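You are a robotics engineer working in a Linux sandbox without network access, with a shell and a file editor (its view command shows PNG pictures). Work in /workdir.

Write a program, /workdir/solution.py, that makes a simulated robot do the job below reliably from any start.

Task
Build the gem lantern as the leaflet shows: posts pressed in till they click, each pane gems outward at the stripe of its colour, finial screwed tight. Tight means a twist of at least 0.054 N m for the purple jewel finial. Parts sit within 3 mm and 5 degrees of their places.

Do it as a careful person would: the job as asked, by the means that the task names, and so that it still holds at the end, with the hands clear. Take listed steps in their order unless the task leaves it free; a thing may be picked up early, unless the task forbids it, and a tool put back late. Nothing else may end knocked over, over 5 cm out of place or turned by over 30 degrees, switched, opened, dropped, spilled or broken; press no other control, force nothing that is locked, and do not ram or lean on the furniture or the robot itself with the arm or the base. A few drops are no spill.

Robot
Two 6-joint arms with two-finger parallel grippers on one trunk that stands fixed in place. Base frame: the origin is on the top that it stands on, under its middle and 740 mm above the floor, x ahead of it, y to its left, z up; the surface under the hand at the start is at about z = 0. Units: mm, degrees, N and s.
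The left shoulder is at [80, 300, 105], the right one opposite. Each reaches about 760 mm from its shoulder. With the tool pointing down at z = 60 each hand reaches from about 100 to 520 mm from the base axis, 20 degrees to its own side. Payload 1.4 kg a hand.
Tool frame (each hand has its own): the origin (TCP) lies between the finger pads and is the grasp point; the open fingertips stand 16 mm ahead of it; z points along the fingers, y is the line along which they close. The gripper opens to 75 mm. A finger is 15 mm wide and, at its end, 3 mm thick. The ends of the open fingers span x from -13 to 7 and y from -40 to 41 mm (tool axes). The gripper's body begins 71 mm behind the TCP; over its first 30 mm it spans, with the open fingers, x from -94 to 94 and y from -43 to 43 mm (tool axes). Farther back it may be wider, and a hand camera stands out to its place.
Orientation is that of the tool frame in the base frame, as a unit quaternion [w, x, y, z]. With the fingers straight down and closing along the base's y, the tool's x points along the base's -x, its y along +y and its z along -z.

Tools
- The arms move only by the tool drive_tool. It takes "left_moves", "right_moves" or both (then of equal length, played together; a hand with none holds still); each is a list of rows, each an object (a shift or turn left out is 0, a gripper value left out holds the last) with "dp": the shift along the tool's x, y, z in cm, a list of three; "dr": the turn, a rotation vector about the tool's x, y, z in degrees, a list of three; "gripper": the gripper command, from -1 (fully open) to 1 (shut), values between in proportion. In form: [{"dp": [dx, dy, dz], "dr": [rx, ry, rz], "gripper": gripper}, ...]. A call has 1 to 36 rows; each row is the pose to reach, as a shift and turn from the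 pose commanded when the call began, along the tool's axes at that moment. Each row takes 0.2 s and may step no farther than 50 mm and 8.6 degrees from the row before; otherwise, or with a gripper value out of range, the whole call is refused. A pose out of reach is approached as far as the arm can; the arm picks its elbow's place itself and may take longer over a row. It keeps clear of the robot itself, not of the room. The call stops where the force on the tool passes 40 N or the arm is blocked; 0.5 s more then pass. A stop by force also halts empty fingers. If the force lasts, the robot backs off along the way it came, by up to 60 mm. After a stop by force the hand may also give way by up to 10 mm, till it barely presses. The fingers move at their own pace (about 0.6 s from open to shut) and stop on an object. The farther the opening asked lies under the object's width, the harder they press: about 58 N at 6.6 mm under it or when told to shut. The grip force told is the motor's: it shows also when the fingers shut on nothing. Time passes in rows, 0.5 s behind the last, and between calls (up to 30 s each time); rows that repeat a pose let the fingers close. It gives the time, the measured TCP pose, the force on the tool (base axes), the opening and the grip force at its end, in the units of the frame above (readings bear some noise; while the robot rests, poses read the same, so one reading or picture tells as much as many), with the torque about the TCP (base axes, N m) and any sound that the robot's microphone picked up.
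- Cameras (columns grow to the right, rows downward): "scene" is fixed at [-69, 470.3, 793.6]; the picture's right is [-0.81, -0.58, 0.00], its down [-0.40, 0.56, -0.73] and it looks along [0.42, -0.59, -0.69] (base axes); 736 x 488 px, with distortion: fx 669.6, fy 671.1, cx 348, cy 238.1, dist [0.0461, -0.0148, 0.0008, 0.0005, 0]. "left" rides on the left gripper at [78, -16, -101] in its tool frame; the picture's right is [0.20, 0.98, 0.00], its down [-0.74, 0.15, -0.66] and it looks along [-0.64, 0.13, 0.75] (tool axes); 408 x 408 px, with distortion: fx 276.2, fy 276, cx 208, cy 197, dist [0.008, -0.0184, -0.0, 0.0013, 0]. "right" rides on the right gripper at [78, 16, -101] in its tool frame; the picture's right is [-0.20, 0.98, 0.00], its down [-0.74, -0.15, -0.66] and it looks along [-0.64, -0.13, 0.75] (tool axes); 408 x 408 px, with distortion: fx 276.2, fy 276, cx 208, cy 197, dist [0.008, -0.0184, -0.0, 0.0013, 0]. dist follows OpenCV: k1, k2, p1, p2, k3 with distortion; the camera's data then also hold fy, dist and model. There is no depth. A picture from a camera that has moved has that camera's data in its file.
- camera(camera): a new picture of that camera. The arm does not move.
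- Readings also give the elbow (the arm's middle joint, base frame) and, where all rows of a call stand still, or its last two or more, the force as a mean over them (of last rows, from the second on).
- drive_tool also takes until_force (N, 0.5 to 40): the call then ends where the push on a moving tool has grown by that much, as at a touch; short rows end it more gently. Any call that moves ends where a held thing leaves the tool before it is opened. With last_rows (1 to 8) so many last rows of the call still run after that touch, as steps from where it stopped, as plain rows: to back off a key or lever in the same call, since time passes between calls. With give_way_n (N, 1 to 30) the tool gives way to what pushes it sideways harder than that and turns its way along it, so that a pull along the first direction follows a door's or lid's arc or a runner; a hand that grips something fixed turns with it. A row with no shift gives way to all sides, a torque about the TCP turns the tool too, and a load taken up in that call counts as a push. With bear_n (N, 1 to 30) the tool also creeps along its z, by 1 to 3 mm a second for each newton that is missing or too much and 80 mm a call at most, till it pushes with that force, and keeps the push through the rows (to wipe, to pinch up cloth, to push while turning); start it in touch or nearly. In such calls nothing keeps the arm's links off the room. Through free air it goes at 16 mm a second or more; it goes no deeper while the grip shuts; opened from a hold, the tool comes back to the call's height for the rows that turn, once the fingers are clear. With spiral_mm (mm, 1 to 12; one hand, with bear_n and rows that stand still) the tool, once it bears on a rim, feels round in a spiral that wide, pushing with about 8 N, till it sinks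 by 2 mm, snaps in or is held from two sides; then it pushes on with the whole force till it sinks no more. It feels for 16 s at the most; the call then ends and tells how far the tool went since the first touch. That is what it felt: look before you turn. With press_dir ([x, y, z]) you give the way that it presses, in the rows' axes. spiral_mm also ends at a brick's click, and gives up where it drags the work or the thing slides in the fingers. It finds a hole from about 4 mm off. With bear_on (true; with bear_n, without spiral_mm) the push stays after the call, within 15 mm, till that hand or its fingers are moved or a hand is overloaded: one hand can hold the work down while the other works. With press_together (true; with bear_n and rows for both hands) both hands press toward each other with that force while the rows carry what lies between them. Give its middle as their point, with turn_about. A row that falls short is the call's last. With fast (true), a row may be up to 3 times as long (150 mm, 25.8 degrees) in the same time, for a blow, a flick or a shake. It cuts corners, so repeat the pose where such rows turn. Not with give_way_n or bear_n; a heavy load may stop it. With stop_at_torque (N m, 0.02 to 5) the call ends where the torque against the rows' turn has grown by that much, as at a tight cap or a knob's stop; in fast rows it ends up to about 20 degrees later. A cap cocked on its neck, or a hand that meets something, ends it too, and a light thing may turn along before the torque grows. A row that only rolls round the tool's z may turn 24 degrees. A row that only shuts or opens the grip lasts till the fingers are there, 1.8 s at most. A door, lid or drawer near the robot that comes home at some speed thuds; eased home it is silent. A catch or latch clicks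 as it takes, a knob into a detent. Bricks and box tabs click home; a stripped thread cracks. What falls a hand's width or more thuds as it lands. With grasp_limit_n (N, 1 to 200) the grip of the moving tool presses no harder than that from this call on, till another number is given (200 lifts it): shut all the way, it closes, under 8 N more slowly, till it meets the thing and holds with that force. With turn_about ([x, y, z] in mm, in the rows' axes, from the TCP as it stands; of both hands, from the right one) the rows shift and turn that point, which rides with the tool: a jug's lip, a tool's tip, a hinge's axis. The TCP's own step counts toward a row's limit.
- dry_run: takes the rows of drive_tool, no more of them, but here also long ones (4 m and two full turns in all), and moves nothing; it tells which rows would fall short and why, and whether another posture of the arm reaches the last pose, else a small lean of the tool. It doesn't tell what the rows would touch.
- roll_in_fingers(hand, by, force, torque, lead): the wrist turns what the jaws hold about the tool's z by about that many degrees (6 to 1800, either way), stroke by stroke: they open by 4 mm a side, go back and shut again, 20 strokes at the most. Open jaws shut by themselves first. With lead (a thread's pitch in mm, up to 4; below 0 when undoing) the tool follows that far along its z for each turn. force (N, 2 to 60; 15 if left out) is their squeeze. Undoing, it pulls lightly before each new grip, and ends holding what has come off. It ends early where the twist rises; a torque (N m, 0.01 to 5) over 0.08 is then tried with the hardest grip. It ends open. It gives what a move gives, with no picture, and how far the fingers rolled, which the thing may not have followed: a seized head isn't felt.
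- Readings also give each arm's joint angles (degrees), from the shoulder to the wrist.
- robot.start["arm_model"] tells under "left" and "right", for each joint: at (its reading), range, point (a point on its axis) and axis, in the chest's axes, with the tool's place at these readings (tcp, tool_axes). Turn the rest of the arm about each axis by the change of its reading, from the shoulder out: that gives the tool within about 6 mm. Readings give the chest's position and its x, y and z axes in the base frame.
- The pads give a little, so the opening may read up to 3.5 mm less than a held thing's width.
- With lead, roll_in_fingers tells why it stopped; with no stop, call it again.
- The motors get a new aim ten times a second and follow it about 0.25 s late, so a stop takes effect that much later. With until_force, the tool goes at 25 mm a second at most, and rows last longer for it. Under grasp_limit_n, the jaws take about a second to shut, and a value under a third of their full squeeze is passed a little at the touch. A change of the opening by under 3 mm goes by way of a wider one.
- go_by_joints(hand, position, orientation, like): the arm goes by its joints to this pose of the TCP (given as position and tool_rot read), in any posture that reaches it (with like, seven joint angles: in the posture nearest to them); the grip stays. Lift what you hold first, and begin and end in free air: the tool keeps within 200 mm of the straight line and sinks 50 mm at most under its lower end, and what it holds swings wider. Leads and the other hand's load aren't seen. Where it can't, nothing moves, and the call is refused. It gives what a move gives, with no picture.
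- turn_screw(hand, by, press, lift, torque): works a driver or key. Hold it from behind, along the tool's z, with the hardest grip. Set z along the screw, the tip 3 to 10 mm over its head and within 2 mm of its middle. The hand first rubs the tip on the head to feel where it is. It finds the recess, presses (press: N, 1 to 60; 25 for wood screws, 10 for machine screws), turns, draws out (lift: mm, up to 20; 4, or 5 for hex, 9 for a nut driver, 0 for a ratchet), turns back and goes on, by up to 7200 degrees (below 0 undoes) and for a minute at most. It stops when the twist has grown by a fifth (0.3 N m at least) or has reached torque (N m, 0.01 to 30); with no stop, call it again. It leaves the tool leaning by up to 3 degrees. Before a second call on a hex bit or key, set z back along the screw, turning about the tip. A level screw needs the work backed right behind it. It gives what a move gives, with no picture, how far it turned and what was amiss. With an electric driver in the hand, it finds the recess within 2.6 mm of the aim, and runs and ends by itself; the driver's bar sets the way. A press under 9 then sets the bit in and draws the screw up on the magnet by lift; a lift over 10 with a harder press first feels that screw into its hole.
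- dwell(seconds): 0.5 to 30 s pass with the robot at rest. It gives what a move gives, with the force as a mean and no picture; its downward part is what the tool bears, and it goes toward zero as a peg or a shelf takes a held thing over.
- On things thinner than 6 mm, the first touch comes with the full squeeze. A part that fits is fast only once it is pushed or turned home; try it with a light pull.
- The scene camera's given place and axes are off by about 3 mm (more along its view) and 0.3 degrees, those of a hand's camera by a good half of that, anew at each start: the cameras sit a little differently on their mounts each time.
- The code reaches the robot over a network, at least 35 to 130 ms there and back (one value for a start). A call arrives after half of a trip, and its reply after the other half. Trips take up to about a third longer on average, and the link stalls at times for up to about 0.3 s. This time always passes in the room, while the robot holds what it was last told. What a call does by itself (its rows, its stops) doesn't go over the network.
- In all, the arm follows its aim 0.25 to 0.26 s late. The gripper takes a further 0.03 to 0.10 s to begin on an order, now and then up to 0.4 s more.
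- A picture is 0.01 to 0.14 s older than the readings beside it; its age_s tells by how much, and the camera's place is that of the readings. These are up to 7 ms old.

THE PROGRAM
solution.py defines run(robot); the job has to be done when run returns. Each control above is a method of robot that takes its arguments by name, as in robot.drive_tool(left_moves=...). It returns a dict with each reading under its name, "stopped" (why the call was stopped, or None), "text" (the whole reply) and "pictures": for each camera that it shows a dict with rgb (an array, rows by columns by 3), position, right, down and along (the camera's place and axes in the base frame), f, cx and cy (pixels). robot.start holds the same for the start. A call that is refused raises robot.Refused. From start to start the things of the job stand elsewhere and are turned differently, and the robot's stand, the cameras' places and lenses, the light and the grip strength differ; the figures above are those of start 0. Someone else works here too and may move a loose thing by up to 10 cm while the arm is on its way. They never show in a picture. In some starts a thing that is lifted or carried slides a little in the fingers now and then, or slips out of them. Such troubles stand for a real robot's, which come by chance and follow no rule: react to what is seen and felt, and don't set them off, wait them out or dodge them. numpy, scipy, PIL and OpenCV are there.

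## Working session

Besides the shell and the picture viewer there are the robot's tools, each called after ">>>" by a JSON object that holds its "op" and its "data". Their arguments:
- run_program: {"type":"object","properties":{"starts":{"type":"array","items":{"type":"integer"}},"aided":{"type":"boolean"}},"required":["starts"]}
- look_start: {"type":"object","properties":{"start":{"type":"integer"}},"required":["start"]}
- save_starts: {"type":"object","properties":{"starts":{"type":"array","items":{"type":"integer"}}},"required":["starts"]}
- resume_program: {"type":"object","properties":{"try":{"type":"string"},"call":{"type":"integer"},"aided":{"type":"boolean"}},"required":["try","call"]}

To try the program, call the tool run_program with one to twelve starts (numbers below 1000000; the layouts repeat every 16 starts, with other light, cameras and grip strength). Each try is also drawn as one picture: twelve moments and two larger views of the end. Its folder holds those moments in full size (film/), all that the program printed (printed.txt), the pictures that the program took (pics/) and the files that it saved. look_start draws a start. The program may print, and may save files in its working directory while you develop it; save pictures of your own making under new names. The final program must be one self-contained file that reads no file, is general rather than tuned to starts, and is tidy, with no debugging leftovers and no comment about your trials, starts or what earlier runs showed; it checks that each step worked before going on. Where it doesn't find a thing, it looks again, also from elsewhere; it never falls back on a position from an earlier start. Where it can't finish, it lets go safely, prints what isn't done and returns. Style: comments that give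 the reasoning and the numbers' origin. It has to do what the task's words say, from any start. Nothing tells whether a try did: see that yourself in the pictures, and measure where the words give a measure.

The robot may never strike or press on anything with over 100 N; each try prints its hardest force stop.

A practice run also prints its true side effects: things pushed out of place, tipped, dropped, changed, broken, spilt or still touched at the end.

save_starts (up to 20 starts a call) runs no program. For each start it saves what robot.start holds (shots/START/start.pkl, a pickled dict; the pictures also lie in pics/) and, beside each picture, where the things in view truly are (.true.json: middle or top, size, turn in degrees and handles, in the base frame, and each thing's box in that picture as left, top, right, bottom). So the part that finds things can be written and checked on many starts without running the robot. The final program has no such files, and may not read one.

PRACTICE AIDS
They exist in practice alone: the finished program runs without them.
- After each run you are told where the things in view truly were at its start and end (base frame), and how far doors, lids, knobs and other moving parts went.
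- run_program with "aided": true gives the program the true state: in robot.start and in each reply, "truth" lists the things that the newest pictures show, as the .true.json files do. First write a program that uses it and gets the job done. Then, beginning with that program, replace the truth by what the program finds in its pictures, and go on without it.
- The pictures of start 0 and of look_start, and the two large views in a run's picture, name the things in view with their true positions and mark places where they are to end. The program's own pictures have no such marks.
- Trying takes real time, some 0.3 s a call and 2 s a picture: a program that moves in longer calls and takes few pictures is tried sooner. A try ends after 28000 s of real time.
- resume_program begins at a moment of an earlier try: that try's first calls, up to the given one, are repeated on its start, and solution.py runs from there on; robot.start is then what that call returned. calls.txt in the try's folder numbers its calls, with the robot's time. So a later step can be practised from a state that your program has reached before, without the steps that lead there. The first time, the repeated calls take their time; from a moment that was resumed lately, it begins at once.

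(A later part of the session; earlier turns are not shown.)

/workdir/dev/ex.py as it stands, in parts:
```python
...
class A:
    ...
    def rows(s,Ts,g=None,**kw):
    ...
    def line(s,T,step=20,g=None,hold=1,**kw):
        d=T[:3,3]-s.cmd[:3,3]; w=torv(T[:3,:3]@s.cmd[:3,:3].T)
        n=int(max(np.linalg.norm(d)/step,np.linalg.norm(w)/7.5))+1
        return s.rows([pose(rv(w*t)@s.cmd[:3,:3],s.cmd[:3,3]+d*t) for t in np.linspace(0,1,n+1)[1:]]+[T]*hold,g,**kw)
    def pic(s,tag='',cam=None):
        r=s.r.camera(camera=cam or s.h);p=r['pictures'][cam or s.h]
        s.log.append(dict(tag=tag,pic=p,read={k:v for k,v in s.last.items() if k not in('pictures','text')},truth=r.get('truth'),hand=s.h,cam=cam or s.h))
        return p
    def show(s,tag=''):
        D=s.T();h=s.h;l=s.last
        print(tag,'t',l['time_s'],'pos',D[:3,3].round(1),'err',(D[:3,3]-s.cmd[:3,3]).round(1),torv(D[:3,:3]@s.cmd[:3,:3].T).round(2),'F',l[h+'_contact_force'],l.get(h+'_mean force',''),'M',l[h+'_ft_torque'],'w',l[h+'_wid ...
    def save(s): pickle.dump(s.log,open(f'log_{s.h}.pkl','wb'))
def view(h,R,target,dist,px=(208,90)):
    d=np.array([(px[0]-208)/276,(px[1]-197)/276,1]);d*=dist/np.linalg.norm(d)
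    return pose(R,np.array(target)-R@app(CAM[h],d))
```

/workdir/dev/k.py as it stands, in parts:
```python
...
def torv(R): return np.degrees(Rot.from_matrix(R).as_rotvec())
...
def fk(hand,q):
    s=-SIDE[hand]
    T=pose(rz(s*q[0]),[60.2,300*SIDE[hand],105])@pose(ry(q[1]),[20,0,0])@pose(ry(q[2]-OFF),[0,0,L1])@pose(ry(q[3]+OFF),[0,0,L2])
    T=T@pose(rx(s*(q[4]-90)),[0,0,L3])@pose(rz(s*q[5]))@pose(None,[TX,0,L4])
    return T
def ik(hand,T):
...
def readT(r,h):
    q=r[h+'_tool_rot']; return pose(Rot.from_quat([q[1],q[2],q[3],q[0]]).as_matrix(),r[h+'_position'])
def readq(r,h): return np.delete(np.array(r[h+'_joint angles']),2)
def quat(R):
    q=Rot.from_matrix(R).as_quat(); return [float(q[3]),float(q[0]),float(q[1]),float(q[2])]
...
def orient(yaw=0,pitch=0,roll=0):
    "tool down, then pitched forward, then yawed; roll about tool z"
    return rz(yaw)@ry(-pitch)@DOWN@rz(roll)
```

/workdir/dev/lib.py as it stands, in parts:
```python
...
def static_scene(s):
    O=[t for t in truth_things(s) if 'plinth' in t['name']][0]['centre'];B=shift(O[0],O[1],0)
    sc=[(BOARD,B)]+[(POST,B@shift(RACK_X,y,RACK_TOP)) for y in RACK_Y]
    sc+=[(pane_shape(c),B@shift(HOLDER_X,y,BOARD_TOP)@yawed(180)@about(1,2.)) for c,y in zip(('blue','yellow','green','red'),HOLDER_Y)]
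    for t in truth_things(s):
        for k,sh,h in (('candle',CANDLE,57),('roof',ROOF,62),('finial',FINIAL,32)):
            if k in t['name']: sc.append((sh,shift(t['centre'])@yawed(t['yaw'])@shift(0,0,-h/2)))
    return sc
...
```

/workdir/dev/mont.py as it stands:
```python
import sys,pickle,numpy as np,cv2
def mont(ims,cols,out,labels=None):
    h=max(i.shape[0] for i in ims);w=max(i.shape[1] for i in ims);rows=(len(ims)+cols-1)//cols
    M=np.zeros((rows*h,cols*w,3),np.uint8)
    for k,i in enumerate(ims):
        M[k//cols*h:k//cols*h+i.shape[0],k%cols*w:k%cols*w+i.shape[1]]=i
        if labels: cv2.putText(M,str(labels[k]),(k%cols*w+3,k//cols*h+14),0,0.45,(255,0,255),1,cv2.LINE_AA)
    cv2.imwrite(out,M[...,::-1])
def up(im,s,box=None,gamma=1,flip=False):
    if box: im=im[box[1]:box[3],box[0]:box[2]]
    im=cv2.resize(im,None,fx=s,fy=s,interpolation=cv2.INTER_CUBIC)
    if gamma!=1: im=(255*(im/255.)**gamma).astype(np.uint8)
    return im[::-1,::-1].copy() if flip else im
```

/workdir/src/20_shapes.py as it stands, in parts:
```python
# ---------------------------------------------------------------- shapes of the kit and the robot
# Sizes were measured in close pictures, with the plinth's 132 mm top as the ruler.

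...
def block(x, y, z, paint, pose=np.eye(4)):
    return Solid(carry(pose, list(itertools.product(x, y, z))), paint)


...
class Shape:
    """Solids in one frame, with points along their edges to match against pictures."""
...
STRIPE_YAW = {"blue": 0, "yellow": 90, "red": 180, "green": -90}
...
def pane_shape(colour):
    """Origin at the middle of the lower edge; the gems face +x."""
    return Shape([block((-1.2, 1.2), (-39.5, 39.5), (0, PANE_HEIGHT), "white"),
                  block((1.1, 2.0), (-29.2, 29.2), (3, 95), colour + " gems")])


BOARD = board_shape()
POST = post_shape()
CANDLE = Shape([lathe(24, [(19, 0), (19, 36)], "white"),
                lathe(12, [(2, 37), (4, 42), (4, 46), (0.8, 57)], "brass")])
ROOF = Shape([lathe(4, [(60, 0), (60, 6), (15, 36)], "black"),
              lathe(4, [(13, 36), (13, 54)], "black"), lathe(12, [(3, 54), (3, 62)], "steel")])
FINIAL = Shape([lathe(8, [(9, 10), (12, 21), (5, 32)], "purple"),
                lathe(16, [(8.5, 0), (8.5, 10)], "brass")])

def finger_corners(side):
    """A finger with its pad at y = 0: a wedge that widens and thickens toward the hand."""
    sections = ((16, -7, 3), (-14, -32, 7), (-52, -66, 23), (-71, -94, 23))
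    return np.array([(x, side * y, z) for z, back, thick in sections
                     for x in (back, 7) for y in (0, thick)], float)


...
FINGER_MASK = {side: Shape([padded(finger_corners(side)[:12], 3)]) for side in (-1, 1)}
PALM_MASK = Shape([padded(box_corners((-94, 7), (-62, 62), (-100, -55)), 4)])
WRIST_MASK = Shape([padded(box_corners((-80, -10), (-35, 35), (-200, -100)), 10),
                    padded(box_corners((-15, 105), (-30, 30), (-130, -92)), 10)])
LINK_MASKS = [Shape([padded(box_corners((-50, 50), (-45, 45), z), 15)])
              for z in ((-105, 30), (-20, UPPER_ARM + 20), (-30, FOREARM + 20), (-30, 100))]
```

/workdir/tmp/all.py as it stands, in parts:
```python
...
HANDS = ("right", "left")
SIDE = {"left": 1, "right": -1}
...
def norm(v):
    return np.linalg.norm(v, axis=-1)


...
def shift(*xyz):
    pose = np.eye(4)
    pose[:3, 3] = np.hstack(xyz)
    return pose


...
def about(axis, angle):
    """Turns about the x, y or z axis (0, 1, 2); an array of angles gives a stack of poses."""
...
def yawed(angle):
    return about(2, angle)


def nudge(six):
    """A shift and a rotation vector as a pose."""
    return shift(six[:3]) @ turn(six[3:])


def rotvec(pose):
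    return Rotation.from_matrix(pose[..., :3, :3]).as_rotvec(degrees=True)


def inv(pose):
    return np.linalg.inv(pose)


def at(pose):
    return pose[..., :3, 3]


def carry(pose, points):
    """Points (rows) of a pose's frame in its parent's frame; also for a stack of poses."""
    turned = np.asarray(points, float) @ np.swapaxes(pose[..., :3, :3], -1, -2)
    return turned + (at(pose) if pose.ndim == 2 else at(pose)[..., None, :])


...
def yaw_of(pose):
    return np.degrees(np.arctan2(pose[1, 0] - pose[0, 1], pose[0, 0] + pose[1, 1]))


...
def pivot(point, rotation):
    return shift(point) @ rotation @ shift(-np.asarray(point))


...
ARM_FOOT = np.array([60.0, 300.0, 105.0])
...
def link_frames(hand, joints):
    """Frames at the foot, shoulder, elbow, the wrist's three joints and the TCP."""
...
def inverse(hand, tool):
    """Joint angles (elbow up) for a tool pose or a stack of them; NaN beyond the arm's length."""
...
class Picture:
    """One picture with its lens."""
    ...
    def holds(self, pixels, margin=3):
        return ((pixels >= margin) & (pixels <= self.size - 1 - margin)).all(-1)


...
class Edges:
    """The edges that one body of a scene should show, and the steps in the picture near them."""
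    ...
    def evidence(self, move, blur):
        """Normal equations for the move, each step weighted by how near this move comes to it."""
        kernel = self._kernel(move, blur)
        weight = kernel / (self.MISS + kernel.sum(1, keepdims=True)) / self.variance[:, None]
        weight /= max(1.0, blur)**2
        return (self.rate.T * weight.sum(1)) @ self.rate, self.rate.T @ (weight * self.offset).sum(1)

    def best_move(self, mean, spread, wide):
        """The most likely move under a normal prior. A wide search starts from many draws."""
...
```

```bash
cd /workdir/src; cat > 40_world.py <<'E'
# ---------------------------------------------------------------- what is where

class Part:
    """A loose piece. Its pose is kept in the board's frame, or in the tool's while it is held."""

    def __init__(self, name, kind, shape):
        self.name, self.kind, self.shape = name, kind, shape
        self.anchor = None
        self.hand = None
        self.built = False


class World:
    """A Kalman filter over the errors of arms and cameras and over the places of the parts.

    The readings are some degrees off, mostly by constant joint offsets. Every picture that shows
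    the board refines these errors; parts are then measured in the same picture.
    """

    # Standard deviations: mm and degrees for poses, degrees for joints.
    PRIORS = {"foot": [25, 25, 8, 0.8, 0.8, 0.5], "offset": [0.5, 1, 1.5, 4, 2, 3],
              "sag": [0, 0.3, 0.5, 0.5, 0.6, 0], "play": [0.1, 0.04, 0.04, 0.08, 0.08, 0.08],
              "mount": [1.2, 1.2, 2.5, 0.25, 0.25, 0.25]}
    SCENE_PRIOR = [6, 6, 8, 0.5, 0.5, 0.5]

    def __init__(self, robot):
        self.robot = robot
        self.stand = np.eye(4)  # the robot's base frame in the board's frame
        self.candle = Part("candle", "candle", CANDLE)
        self.posts = [Part(f"post {k + 1}", "post", POST) for k in range(4)]
        self.panes = {c: Part(c + " pane", "pane", pane_shape(c)) for c in STRIPE_YAW}
        self.roof = Part("roof", "roof", ROOF)
        self.finial = Part("finial", "finial", FINIAL)
        self.leaflet = Part("leaflet", "leaflet", LEAFLET)
        self.parts = [self.candle, *self.posts, *self.panes.values(), self.roof, self.finial,
                      self.leaflet]
        names = ["scene", *itertools.product(HANDS, self.PRIORS), *self.parts]
        self.slot = {name: np.arange(6 * k, 6 * k + 6) for k, name in enumerate(names)}
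        self.state = np.zeros(6 * len(names))
        self.spread = np.zeros((len(self.state),) * 2)
        self.told, self.joints, self.width, self.mount = {}, {}, {}, {}
        self.reply = None
        self.hear(robot.start)
        self._reset("scene", self.SCENE_PRIOR)
        for hand in HANDS:
            self.mount[hand] = inv(self.told[hand]) @ Picture(hand, robot.start["pictures"][hand]).told
            for name, sigma in self.PRIORS.items():
                self._reset((hand, name), sigma)
            # However far the hand is turned from its reading, its tip is only millimetres off.
            rates = self._rates(lambda state, hand=hand: self.tool(hand, state),
                                self._arm_slots(hand), at(self.told[hand]))[:3]
            gain = self.spread @ rates.T
            self.spread -= gain @ np.linalg.solve(rates @ gain + 9.0**2 * np.eye(3), gain.T)

    def hear(self, reply):
        """Takes in the readings of a reply."""
        self.reply = reply
        for hand in HANDS:
            w, x, y, z = reply[hand + "_tool_rot"]
            self.told[hand] = shift(reply[hand + "_position"])
            self.told[hand][:3, :3] = Rotation.from_quat([x, y, z, w]).as_matrix()
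            self.joints[hand] = np.delete(np.array(reply[hand + "_joint angles"], float), 2)
            self._refine_joints(hand, self.told[hand])
            self.width[hand] = reply[hand + "_width"]
        return reply

    def _refine_joints(self, hand, told):
        # Joint readings are rounded to 0.1 degrees (0.7 mm at the hand); poses are finer.
        joints = inverse(hand, told)
        if np.abs(joints - self.joints[hand]).max() < 2:
            self.joints[hand] = joints

    def _reset(self, name, sigma):
        slot = self.slot[name]
        self.state[slot] = self.spread[slot, :] = self.spread[:, slot] = 0
        self.loosen(name, sigma)

    def loosen(self, name, sigma):
        """Admits that something may have changed by about this much."""
        self.spread[self.slot[name], self.slot[name]] += np.square(sigma)

    def moved(self, hand, strained=False):
        """Joint play is new after each move; links also bend while the hand presses."""
        self._reset((hand, "play"), np.array(self.PRIORS["play"]) * (4 if strained else 1))
        self.loosen((hand, "offset"), [0.01] * 6)

    def _arm_slots(self, hand):
        return np.hstack([self.slot[hand, name] for name in self.PRIORS])

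    def _joint_error(self, hand, joints, state):
        offset, sag, play = (state[self.slot[hand, name]] for name in ("offset", "sag", "play"))
        lean = np.zeros(np.shape(joints))
        lean[..., 1:4] = np.cumsum(joints[..., 1:4], -1)
        lean[..., 4] = joints[..., 4] - 90
        return offset + play + sag * np.sin(np.radians(lean))

    def _foot(self, hand, state):
        return self.stand @ pivot(ARM_FOOT * [1, SIDE[hand], 0], nudge(state[self.slot[hand, "foot"]]))

    def links(self, hand, joints=None, state=None):
        """True link frames at these joint readings."""
        state = self.state if state is None else state
        joints = self.joints[hand] if joints is None else np.asarray(joints, float)
        foot = self._foot(hand, state)
        return [foot @ frame
                for frame in link_frames(hand, joints + self._joint_error(hand, joints, state))]

    def tool(self, hand, state=None):
        return self.links(hand, None, state)[-1]

    def joints_for(self, hand, tool):
        """The joint readings at which the tool truly stands at a pose (or a stack of them)."""
        true = inverse(hand, inv(self._foot(hand, self.state)) @ tool)
        first = true - self._joint_error(hand, true, self.state)
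        return true - self._joint_error(hand, first, self.state)

    def camera(self, picture, state=None):
        state = self.state if state is None else state
        if picture.camera == "scene":
            return self.stand @ picture.told @ nudge(state[self.slot["scene"]])
        hand = picture.camera
        return self.tool(hand, state) @ self.mount[hand] @ nudge(state[self.slot[hand, "mount"]])

    def pose(self, part, state=None):
        state = self.state if state is None else state
        own = nudge(state[self.slot[part]])
        if part.hand:
            return self.tool(part.hand, state) @ own @ part.anchor
        return pivot(at(part.anchor), own) @ part.anchor

    def grasp(self, part):
        """The tool's pose in the frame of the part that it holds."""
        return inv(self.pose(part)) @ self.tool(part.hand)

    def put(self, part, pose, sigma):
        """Believes a part to rest at a pose; sigma is along and about the board's axes."""
        part.anchor, part.hand = pose, None
        self._reset(part, sigma)

    def attach(self, part, hand, grasp, sigma):
        """Believes a part to be held; sigma is along and about the tool's axes."""
        part.anchor, part.hand = inv(grasp), hand
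        self._reset(part, sigma)

    def forget(self, part):
        self.put(part, None, [0] * 6)

    def known(self):
        return [part for part in self.parts if part.anchor is not None]

    def _rates(self, pose_at, slots, centre):
        """How a pose moves (mm at the centre, degrees) for each unit of the state."""
        rates = np.zeros((6, len(self.state)))
        back = inv(pose_at(self.state))
        for index in slots:
            if self.spread[index, index] > 0:
                state = self.state.copy()
                state[index] += 0.01
                change = pose_at(state) @ back
                rates[:3, index] = (carry(change, centre) - centre) / 0.01
                rates[3:, index] = np.degrees(change[[2, 0, 1], [1, 2, 0]]) / 0.01
        return rates

    def scene(self, camera):
        """Shapes and poses of the board, the known parts, and the robot as it may hide them."""
        scene = [(BOARD, np.eye(4))] + [(part.shape, self.pose(part)) for part in self.known()]
        for hand in HANDS:
            frames = self.links(hand)
            scene += [(FINGER_MASK[side], frames[-1] @ shift(0, side * self.width[hand] / 2, 0))
                      for side in (-1, 1)] + [(PALM_MASK, frames[-1])]
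            scene += list(zip(LINK_MASKS[:2] if hand == camera else LINK_MASKS, frames))
            if hand != camera:
                scene.append((WRIST_MASK, frames[-1]))
        return scene

    def measure(self, picture, part=None, least=0.55):
        """Matches a part (or the board) to a picture.

        Returns the share of its expected edges that were found, or None if too few are in view.
        The estimate changes only where that share is at least `least`.
        """
        body = 0 if part is None else 1 + self.known().index(part)
        slots = [self.slot["scene"] if picture.camera == "scene" else self._arm_slots(picture.camera)]
        if part is not None:
            slots += [self.slot[part]] + ([self._arm_slots(part.hand)] if part.hand else [])
        prior = self.state.copy()
        for step in range(4):
            camera = self.camera(picture)
            edges = Edges(picture, camera, self.scene(picture.camera), body)
            if edges.count < 12:
                self.state = prior
                return None

            def seen(state, camera=camera):
                pose = np.eye(4) if part is None else self.pose(part, state)
                return camera @ inv(self.camera(picture, state)) @ pose

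            rates = self._rates(seen, np.unique(np.hstack(slots)), edges.centre)
            spread = rates @ self.spread @ rates.T
            mean = rates @ (prior - self.state)
            move = edges.best_move(mean, spread, wide=step == 0)
            information, pull = edges.evidence(move, 0.6)
            gain = self.spread @ rates.T @ np.linalg.inv(np.eye(6) + information @ spread)
            self.state = prior + gain @ (pull - information @ mean)
            if np.abs(edges.rate @ move).max() < 1.0:
                break
        share = edges.share(move)
        if share >= least:
            self.spread = self.spread - gain @ information @ rates @ self.spread
            self.spread = (self.spread + self.spread.T) / 2
        else:
            self.state = prior
        return share

    def snap(self, camera):
        """A new picture."""
        picture = Picture(camera, self.robot.camera(camera=camera)["pictures"][camera])
        if camera == "scene":
            self.loosen("scene", [0.2, 0.2, 0.2, 0.01, 0.01, 0.01])
        else:
            self._refine_joints(camera, picture.told @ inv(self.mount[camera]))
        return picture

    def look(self, camera, *parts):
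        """Takes a picture, measures the board and these parts in it; returns the parts' shares."""
        picture = self.snap(camera)
        self.measure(picture)
        return [self.measure(picture, part) for part in parts]


E
python3 - <<'E'
s=open('20_shapes.py').read()
s=s.replace('''

def finger_corners''','''# An A3 card that leans back by 27 degrees; origin at the middle of its lower edge.
LEAFLET = Shape([block((0, 3), (-210, 210), (0, 297), "white", about(1, 27.0))])


def finger_corners''')
open('20_shapes.py','w').write(s)
E
cd ../dev; cat > t6.py <<'E'
from lib import *
import time
class Fake:
    def __init__(s,st): s.start=pickle.load(open(f'../shots/{st}/start.pkl','rb'))
    def camera(s,camera): return {'pictures':{camera:s.pic}}
for st in (7,5,13):
    R=Fake(st);W=World(R);sc=static_scene(st);W.stand=inv(sc[0][1])
    for p,(sh,T) in zip(W.posts+[W.panes[c] for c in('blue','yellow','green','red')],sc[1:9]): W.put(p,W.stand@T,[.3,.3,.1,.5,.5,1] if p.kind=='post' else [.7,.7,.1,.1,1.5,.7])
    for sh,T in sc[9:]: W.put([p for p in W.parts if p.shape is sh][0],W.stand@T,[2,2,2,3,3,2])
    for h in HANDS:
        L=[l for l in pickle.load(open(f'../runs/004_start{st}/log_{h}.pkl','rb')) if l['tag'] in('cal',)];o=[];t=time.time()
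        for l in L:
            W.hear(l['read']);W.moved(h);R.pic=l['pic'];p=W.snap(h);c0=W.camera(p);sh=W.measure(p);M=W.camera(p)@inv(c0)
            o.append('%.2f/%.1f'%(sh,norm(carry(M,[0,0,33])-[0,0,33])))
            for q in W.known(): W.measure(p,q)
        print(st,h,(time.time()-t)/len(L),' '.join(o[:14]))
    for q in W.known(): T=W.pose(q);print('  ',q.name,at(T),rotvec(T@yawed(-yaw_of(T))),round(yaw_of(T),1),carry(inv(W.stand)@T,q.shape.middle))
E
python3 t6.py
```

```text
7 right 0.12459025016197792 0.96/9.8 0.97/1.6 0.96/1.1 0.96/0.7 0.96/1.0 0.91/1.3 0.97/1.0 0.99/0.3 0.97/0.7 0.99/0.7 0.95/2.2 1.00/0.7 0.97/0.7 0.98/1.1
7 left 0.14646413326263427 0.92/24.0 0.99/6.3 0.92/1.4 0.94/1.7 0.94/1.3 0.91/2.4 0.94/0.7 0.90/1.5 0.94/0.8 0.94/1.6
   candle [ -58.61 -471.56    0.79] [-0.72  0.43 -0.  ] 60.0 [ 251.61 -676.2    29.29]
   post 1 [-50.02 165.35  26.3 ] [-0.38  0.02 -0.  ] -0.3 [260.   -39.36  70.3 ]
   post 2 [-49.82 215.55  25.92] [-0.35 -0.32 -0.  ] -0.5 [259.94  10.82  69.92]
   post 3 [-49.88 265.09  26.01] [-0.08 -0.23  0.  ] -0.3 [259.95  60.15  70.01]
   post 4 [-49.84 315.02  26.  ] [-0.03  0.27  0.  ] 0.3 [260.37 110.04  70.  ]
   blue pane [ 95.31 311.04   8.99] [-0.04 -0.88 -0.  ] -179.3 [404.15 106.07  57.98]
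   yellow pane [ 94.36 190.57   9.61] [-0.25  0.39 -0.  ] -179.9 [404.3  -14.21  58.61]
   red pane [  94.69 -310.23    9.04] [ 0.06 -1.3  -0.  ] -179.7 [ 403.18 -515.28   58.01]
   green pane [  95.15 -190.55    8.63] [ 0.08 -1.19  0.  ] -179.4 [ 403.74 -395.63   57.61]
   roof [-110.57 -306.23   10.17] [ 0.42 -5.04  0.  ] -156.3 [ 196.71 -511.46   41.05]
   finial [   0.07 -361.8    11.27] [ 6.72  5.48 -0.  ] 36.0 [ 311.6  -568.67   27.09]
5 right 0.14291326999664306 0.96/23.3 0.97/4.9 0.95/0.6 0.95/0.9 0.96/2.1 0.96/1.4 0.97/2.4 0.92/0.9 0.98/1.8 0.96/0.6
5 left 0.13746540363018328 0.91/13.3 0.98/1.0 0.96/1.8 0.99/1.1 0.97/1.9 0.96/3.1 0.99/1.2 0.96/1.7 0.94/0.6 0.98/0.8 0.94/2.1 0.99/1.0 0.96/0.6 0.94/1.4
   candle [  -9.96 -154.46    9.92] [-0.04  0.19  0.  ] 176.6 [ 300.13 -109.44   38.42]
   post 1 [-50.09 165.46  25.98] [-0.14 -0.17  0.  ] -0.5 [259.78 210.57  69.98]
   post 2 [-50.08 215.43  26.07] [-0.31 -0.3  -0.  ] 0.1 [259.69 260.67  70.07]
   post 3 [-50.04 265.35  26.03] [-0.86 -0.04  0.  ] 0.1 [259.92 311.01  70.03]
   post 4 [-50.23 315.21  26.05] [-0.24 -0.34 -0.  ] -0.5 [259.51 360.4   70.05]
   blue pane [ 96.   311.07   9.04] [ 0.03 -1.69  0.  ] -179.5 [404.15 356.05  58.01]
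   yellow pane [ 94.36 190.68   9.43] [-0.15  0.41  0.  ] -179.9 [404.31 235.81  58.43]
   red pane [  95.39 -311.33    8.9 ] [ 0.13 -1.21  0.  ] -179.7 [ 403.95 -266.44   57.88]
   green pane [  95.02 -190.57    8.82] [ 0.16 -1.   -0.  ] 180.0 [ 403.76 -145.7    57.8 ]
   roof [ -32.77 -270.63   11.43] [-0.15 -0.94 -0.  ] 93.0 [ 276.72 -225.55   42.42]
   finial [   4.21 -384.36    9.32] [7.86 2.56 0.  ] -120.6 [ 314.92 -341.54   25.15]
13 right 0.13483113508958083 0.98/12.4 0.95/3.3 0.92/8.2 0.98/0.2 0.96/0.7 0.94/0.4 0.94/1.3 0.93/1.1 0.95/0.4 0.97/0.9 0.97/0.3 0.92/0.9 0.93/0.7 0.97/1.1
13 left 0.1266021251678467 0.92/35.1 0.97/4.4 0.93/2.8 0.93/1.3 0.94/1.2 0.95/2.4 0.96/2.0 0.96/0.8 0.90/2.2 0.97/1.7
   candle [ -76.3  -132.27    9.94] [0.18 0.09 0.  ] 144.3 [ 233.75 -187.35   38.44]
   post 1 [-49.9  165.64  26.12] [-0.3  -0.19  0.  ] -0.2 [259.95 110.87  70.12]
   post 2 [-49.88 215.64  26.11] [-0.49 -0.11 -0.  ] -0.7 [260.03 161.01  70.11]
   post 3 [-49.95 265.18  26.03] [-0.2   0.31 -0.  ] -0.6 [260.29 210.33  70.03]
   post 4 [-49.83 315.18  26.  ] [-1.01 -0.27  0.  ] -0.6 [259.96 260.96  70.  ]
   blue pane [ 95.03 310.61   8.97] [-0.03 -0.68  0.  ] -179.7 [404.05 255.64  57.96]
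   yellow pane [ 94.88 190.37   8.87] [ 0.03 -1.1   0.  ] -179.7 [403.54 135.35  57.86]
   red pane [  93.95 -310.97    9.31] [0.27 0.29 0.  ] -179.8 [ 403.8  -366.21   58.31]
   green pane [  94.79 -190.47    8.96] [ 0.13 -0.95  0.  ] -179.8 [ 403.57 -245.58   57.95]
   roof [ -71.25 -290.2    12.65] [-1.44 -0.24 -0.  ] 17.5 [ 238.62 -344.42   43.64]
```

```bash
cd /workdir; cat > solution.py <<'E'
import sys; sys.path.insert(0,'/workdir/dev')
from ex import *
def run(robot):
    sys.stdout=open('out.txt','w',1)
    a=A(robot,'right');rec=[]
    T=pose(orient(0,10),[330,-240,130])
    a.last=robot.go_by_joints(hand='right',position=[330,-240,130],orientation=quat(T[:3,:3]));a.cmd=T
    def st(p,tag,**kw):
        a.line(pose(T[:3,:3],p),step=kw.pop('step',3),g=1,hold=3,**kw);a.show(tag);rec.append((a.cmd.copy(),{k:v for k,v in a.last.items() if k!='pictures'}));a.pic(tag)
    st([335,-235,70],'above',step=15)
    for z in (55,50,45,40,35,30,40,50,60): st([335,-235,z],'z%d'%z)
    st([335,-235,40],'until',until_force=4);print(a.last['text'])
    a.rows([a.cmd]*3);a.show('hold')
    st([335,-235,70],'up',step=10)
    st([335,-235,52],'near',step=10)
    a.rows([a.cmd]*10,bear_n=15);a.show('bear');print(a.last['text']);a.cmd=a.T()
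    st([335,-235,70],'up',step=10)
    st([335,-290,70],'side',step=10);st([335,-290,35],'side',step=10)
    for y in (-275,-268,-261,-254,-247,-290): st([335,y,35],'y%d'%y)
    st([335,-290,120],'up',step=10)
    pickle.dump(rec,open('rec.pkl','wb'));a.save()
E
```

```text
(no output)
```

>>> {"op": "run_program", "data": {"starts": [1]}}

```text
start 1: the program ran to its end; ended at 51 s after 49 calls; force stops 1, the hardest at 44 N; side effects: none; picture: runs/005_start1/film.png
truly, at the start (base frame, mm): battery candle middle [426.0, -183.0, 38.0], turned 34.0 degrees; blue gem pane middle [403.0, 105.0, 58.0], turned -90.0 degrees; yellow gem pane middle [403.0, -15.0, 58.0], turned -90.0 degrees; green gem pane middle [403.0, -395.0, 58.0], turned -90.0 degrees; red gem pane middle [403.0, -515.0, 58.0], turned -90.0 degrees; black lantern roof middle [164.0, -487.0, 37.0], turned -64.0 degrees; grooved corner post middle [260.0, 110.0, 70.0], turned -90.0 degrees; grooved corner post middle [260.0, 60.0, 70.0], turned -90.0 degrees; grooved corner post middle [260.0, 10.0, 70.0], turned -90.0 degrees; grooved corner post middle [260.0, -40.0, 70.0], turned -90.0 degrees; purple jewel finial middle [307.0, -572.0, 25.0], turned 126.0 degrees; white washing basket middle [415.0, 340.0, 30.0], turned -90.0 degrees; pink t-shirt middle [314.0, 335.0, 36.0], its own corners (two of the hem, then the upper outer ends) [[307.0, 399.0, 5.0], [294.0, 367.0, 6.0], [333.0, 257.0, 5.0], [282.0, 413.0, 6.0]], the middle of its top edge [346.0, 394.0, 37.0], 20% lying open; black lantern plinth middle [310.0, -205.0, 21.0], turned -90.0 degrees; lantern project board middle [345.0, -205.0, 16.0], turned -90.0 degrees; yellow t-shirt middle [558.0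, 335.0, 36.0], its own corners (two of the hem, then the upper outer ends) [[551.0, 399.0, 5.0], [538.0, 367.0, 6.0], [577.0, 257.0, 5.0], [526.0, 413.0, 6.0]], the middle of its top edge [590.0, 394.0, 37.0], 20% lying open
truly, at the end (base frame, mm): battery candle middle [426.0, -183.0, 38.0], turned 34.0 degrees; blue gem pane middle [403.0, 105.0, 58.0], turned -90.0 degrees; yellow gem pane middle [403.0, -15.0, 58.0], turned -90.0 degrees; green gem pane middle [403.0, -395.0, 58.0], turned -90.0 degrees; red gem pane middle [403.0, -515.0, 58.0], turned -90.0 degrees; black lantern roof middle [164.0, -487.0, 37.0], turned -64.0 degrees; grooved corner post middle [260.0, 110.0, 70.0], turned -90.0 degrees; grooved corner post middle [260.0, 60.0, 70.0], turned -90.0 degrees; grooved corner post middle [260.0, 10.0, 70.0], turned -90.0 degrees; grooved corner post middle [260.0, -40.0, 70.0], turned -90.0 degrees; purple jewel finial middle [307.0, -572.0, 25.0], turned 126.0 degrees; white washing basket middle [415.0, 340.0, 30.0], turned -90.0 degrees; pink t-shirt middle [314.0, 335.0, 36.0], its own corners (two of the hem, then the upper outer ends) [[307.0, 399.0, 5.0], [294.0, 367.0, 6.0], [333.0, 257.0, 5.0], [282.0, 413.0, 6.0]], the middle of its top edge [346.0, 394.0, 37.0], 20% lying open; black lantern plinth middle [309.0, -197.0, 21.0], turned -88.0 degrees; lantern project board middle [345.0, -205.0, 16.0], turned -90.0 degrees; yellow t-shirt middle [558.0, 335.0, 36.0], its own corners (two of the hem, then the upper outer ends) [[551.0, 399.0, 5.0], [538.0, 367.0, 6.0], [577.0, 257.0, 5.0], [526.0, 413.0, 6.0]], the middle of its top edge [590.0, 394.0, 37.0], 20% lying open
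```

```bash
cd /workdir; d=$(ls -d runs/*_start1 | tail -1); grep -v -e ^left_ -e ^chest -e ^right_ $d/out.txt | cut -c1-260; python3 - $d <<'E'
import sys; sys.path.insert(0,'/workdir/dev')
from k import *
np.set_printoptions(precision=2,suppress=True,linewidth=170)
for cmd,r in pickle.load(open(sys.argv[1]+'/rec.pkl','rb'))[:10]:
    q=ik('right',readT(r,'right'));dq=ik('right',cmd)-q;T=fk('right',q)
    J=np.array([np.r_[(fk('right',q+.01*e)-T)[:3,3]/1000,np.radians(torv(fk('right',q+.01*e)[:3,:3]@T[:3,:3].T))]/np.radians(.01) for e in np.eye(6)])
    tau=-J@np.r_[r['right_mean force'],r['right_ft_torque']]
    print(dq,tau,tau/np.radians(dq))
E
```

```text
above t 3.2 pos [ 334.5 -235.4   70.7] err [-0.5 -0.4  0.7] [0.2  0.24 0.36] F [0.2, 0.0, -0.1] [-0.06, -0.59, 0.33] M [-0.02, 0.0, 0.02] w 0.0 43.7  {}
z55 t 5.6 pos [ 334.5 -235.    55.3] err [-0.5  0.   0.3] [0.2  0.24 0.36] F [1.2, 0.7, 0.5] [-0.02, -0.39, 0.84] M [0.02, 0.01, -0.03] w 0.0 43.5  {}
z50 t 7.2 pos [ 335.1 -234.4   50.5] err [0.1 0.6 0.5] [0.2  0.24 0.36] F [-1.6, -0.2, 1.6] [-0.4, -0.24, 0.52] M [0.02, 0.0, -0.02] w 0.0 43.9  {}
z45 t 8.8 pos [ 334.4 -234.6   49. ] err [-0.6  0.4  4. ] [0.2  0.13 0.36] F [1.7, -0.2, 14.9] [1.33, 0.12, 15.34] M [-0.01, 0.08, 0.01] w 0.0 43.8  {}
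z40 t 10.4 pos [ 333.1 -235.1   47.5] err [-1.9 -0.1  7.5] [0.21 0.13 0.25] F [0.5, -0.1, 25.5] [-0.56, -0.12, 25.32] M [-0.04, 0.11, -0.03] w 0.0 43.8  {}
z35 t 12.0 pos [ 331.6 -235.1   44.2] err [-3.4 -0.1  9.2] [0.09 0.24 0.24] F [-1.3, -1.2, 31.2] [-0.83, -0.6, 30.62] M [-0.04, 0.13, -0.01] w 0.0 43.6  {}
STOP stopped in row 3 (right hand): the force on the tool passed its limit at 44 N (the readings are from after the stop); the commanded pose is now the measured one
z30 t 13.1 pos [ 334.4 -235.1   49.3] err [0. 0. 0.] [0. 0. 0.] F [-1.1, -0.6, 19.0]  M [0.09, 0.03, 0.0] w 14.1 0.0 stopped in row 3 (right hand): the force on the tool passed its limit at 44 N (the readings are from after the stop); the commanded pose is now
z40 t 15.1 pos [ 332.1 -233.7   44. ] err [-2.9  1.3  4. ] [0.8  0.6  0.07] F [-0.6, 0.2, 30.9] [-0.86, 0.26, 30.43] M [-0.03, 0.08, 0.04] w 1.1 5.5  {'stops so far': '1, the hardest at 44 N'}
z50 t 17.1 pos [ 334.9 -233.4   49.2] err [-0.1  1.6 -0.8] [ 1.04  0.13 -0.02] F [-2.1, -0.4, 15.3] [-1.27, 0.49, 15.59] M [-0.01, 0.03, -0.01] w 1.0 4.5  {'stops so far': '1, the hardest at 44 N'}
z60 t 19.1 pos [ 332.5 -234.4   53.7] err [-2.5  0.6 -6.3] [0.   1.05 0.  ] F [0.0, -0.9, 0.6] [-1.28, -0.45, -0.4] M [0.06, 0.01, 0.0] w 0.0 0.0  {'stops so far': '1, the hardest at 44 N'}
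STOP stopped in row 4 (right hand): the force on the tool changed by as much as was asked; the commanded pose now lies on the row's line, as far along as the tool got
until t 20.4 pos [ 331.6 -234.4   50.1] err [0. 0. 0.] [0. 0. 0.] F [-1.8, 0.1, 2.4]  M [0.03, -0.03, 0.0] w 0.0 0.1 stopped in row 4 (right hand): the force on the tool changed by as much as was asked; the commanded pose now lies on the row's line, as far alo
time_s: 20.4
right joints allow a turn about the tool's z of: [110.0, -140.0]
stops so far: 1, the hardest at 44 N
stopped in row 4 (right hand): the force on the tool changed by as much as was asked; the commanded pose now lies on the row's line, as far along as the tool got
hold t 21.6 pos [ 331.9 -234.9   50.2] err [ 0.3 -0.5  0.1] [0. 0. 0.] F [0.0, -0.9, 0.2] [-0.31, -0.35, 0.3] M [0.0, -0.01, 0.02] w 0.0 0.0  {'stops so far': '1, the hardest at 44 N'}
up t 23.4 pos [ 334.8 -235.3   69.1] err [-0.2 -0.3 -0.9] [0.   0.24 0.  ] F [0.4, -0.1, -1.5] [0.12, -0.26, -1.19] M [0.03, -0.02, 0.01] w 0.0 0.1  {'stops so far': '1, the hardest at 44 N'}
near t 25.0 pos [ 334.9 -235.6   53.5] err [-0.1 -0.6  1.5] [ 0.01  0.13 -0.11] F [-0.1, -0.1, 0.4] [-0.13, 0.27, 0.72] M [0.02, 0.03, -0.01] w 0.0 0.0  {'stops so far': '1, the hardest at 44 N'}
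bear t 27.6 pos [ 335.3 -235.8   49. ] err [ 0.3 -0.8 -3. ] [ 0.01  0.24 -0.11] F [-1.7, 1.3, 15.7] [-1.05, 0.19, 14.47] M [0.02, 0.02, -0.02] w 0.0 0.0  {'stops so far': '1, the hardest at 44 N'}
time_s: 27.6
right joints allow a turn about the tool's z of: [110.0, -140.0]
stops so far: 1, the hardest at 44 N
up t 29.4 pos [ 335.6 -235.1   64. ] err [ 0.6 -0.1 -6. ] [-0.01 -0.21  0.11] F [-0.2, 0.3, -0.5] [0.27, -0.25, -0.85] M [0.0, 0.02, 0.02] w 0.0 0.0  {'stops so far': '1, the hardest at 44 N'}
side t 31.8 pos [ 336.  -291.    64.4] err [ 1.  -1.  -5.6] [-0.33 -0.21 -0.14] F [0.1, -0.3, 0.5] [-0.37, -0.25, -0.91] M [-0.02, 0.03, -0.03] w 0.0 0.1  {'stops so far': '1, the hardest at 44 N'}
side t 33.8 pos [ 336.2 -291.    30.4] err [ 1.2 -1.  -4.6] [-0.33 -0.33 -0.14] F [-0.2, 0.8, -0.5] [0.13, 0.13, 0.65] M [-0.01, 0.02, -0.07] w 0.0 0.0  {'stops so far': '1, the hardest at 44 N'}
y-275 t 36.2 pos [ 336.  -276.    30.1] err [ 1.  -1.  -4.9] [-0.13 -0.33  0.22] F [-0.6, -1.5, 0.4] [-1.15, -1.2, -0.05] M [0.05, -0.04, 0.01] w 0.0 0.0  {'stops so far': '1, the hardest at 44 N'}
y-268 t 38.0 pos [ 335.9 -274.8   30. ] err [ 0.9 -6.8 -5. ] [-1.73 -0.21  0.08] F [-2.0, -3.2, -1.2] [-1.73, -3.2, -0.12] M [0.04, -0.05, -0.02] w 0.0 0.0  {'stops so far': '1, the hardest at 44 N'}
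y-261 t 39.8 pos [ 336.  -272.7   30.3] err [  1.  -11.7  -4.7] [-3.46 -0.34  0.04] F [-0.2, -5.3, 3.0] [-1.37, -5.22, 2.71] M [0.05, -0.04, -0.04] w 0.0 0.0  {'stops so far': '1, the hardest at 44 N'}
y-254 t 41.6 pos [ 336.5 -269.7   30.7] err [  1.5 -15.7  -4.3] [-4.6  -0.57 -0.06] F [-0.1, -6.6, 2.9] [0.49, -6.54, 2.1] M [0.0, 0.0, -0.04] w 0.0 0.1  {'stops so far': '1, the hardest at 44 N'}
y-247 t 43.7 pos [ 336.9 -263.2   31. ] err [  1.9 -16.2  -4. ] [-4.75 -0.68  0.39] F [-0.4, -5.6, 1.5] [-0.31, -6.56, 2.09] M [0.02, -0.01, 0.02] w 0.0 0.1  {'stops so far': '1, the hardest at 44 N'}
y-290 t 47.9 pos [ 336.4 -291.1   30.1] err [ 1.4 -1.1 -4.9] [-0.44 -0.21 -0.27] F [-0.5, 0.3, 0.9] [-0.79, 0.32, -0.57] M [-0.04, 0.04, -0.01] w 0.0 0.1  {'stops so far': '1, the hardest at 44 N'}
up t 50.9 pos [ 335.9 -290.8  114.6] err [ 0.9 -0.8 -5.4] [-0.34 -0.21 -0.03] F [-0.2, -0.2, -1.1] [-0.02, 0.11, -0.64] M [-0.04, -0.02, -0.04] w 0.0 0.0  {'stops so far': '1, the hardest at 44 N'}
[ 0.18 -0.02  0.18 -0.34  0.33  0.49] [ 0.14  0.08  0.02 -0.05 -0.11  0.05] [  43.99 -181.95    6.55    8.62  -18.58    5.69]
[ 0.1  -0.06  0.13 -0.25  0.32  0.42] [ 0.14  0.21  0.16 -0.03 -0.04 -0.02] [  74.57 -208.79   73.68    7.54   -7.68   -2.18]
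[ 0.02 -0.2   0.33 -0.31  0.31  0.33] [ 0.06  0.12 -0.01 -0.11 -0.01 -0.01] [207.14 -34.15  -2.08  19.14  -1.17  -2.19]
[ 0.01  0.3   0.62 -0.99  0.28  0.33] [0.04 4.01 4.01 0.21 0.04 0.  ] [244.55 774.17 368.61 -12.38   7.26   0.68]
[ 0.06  0.85  0.86 -1.78  0.28  0.27] [ 0.03  6.45  5.74 -0.3   0.08 -0.02] [ 24.8  434.8  383.81   9.8   15.37  -4.76]
[-0.05  1.19  0.9  -2.3   0.17  0.16] [ 0.12  7.74  6.81 -0.44  0.03  0.02] [-128.36  372.98  434.48   11.01    9.29    7.46]Traceback (most recent call last):
  File "<stdin>", line 7, in <module>
KeyError: 'right_mean force'
```

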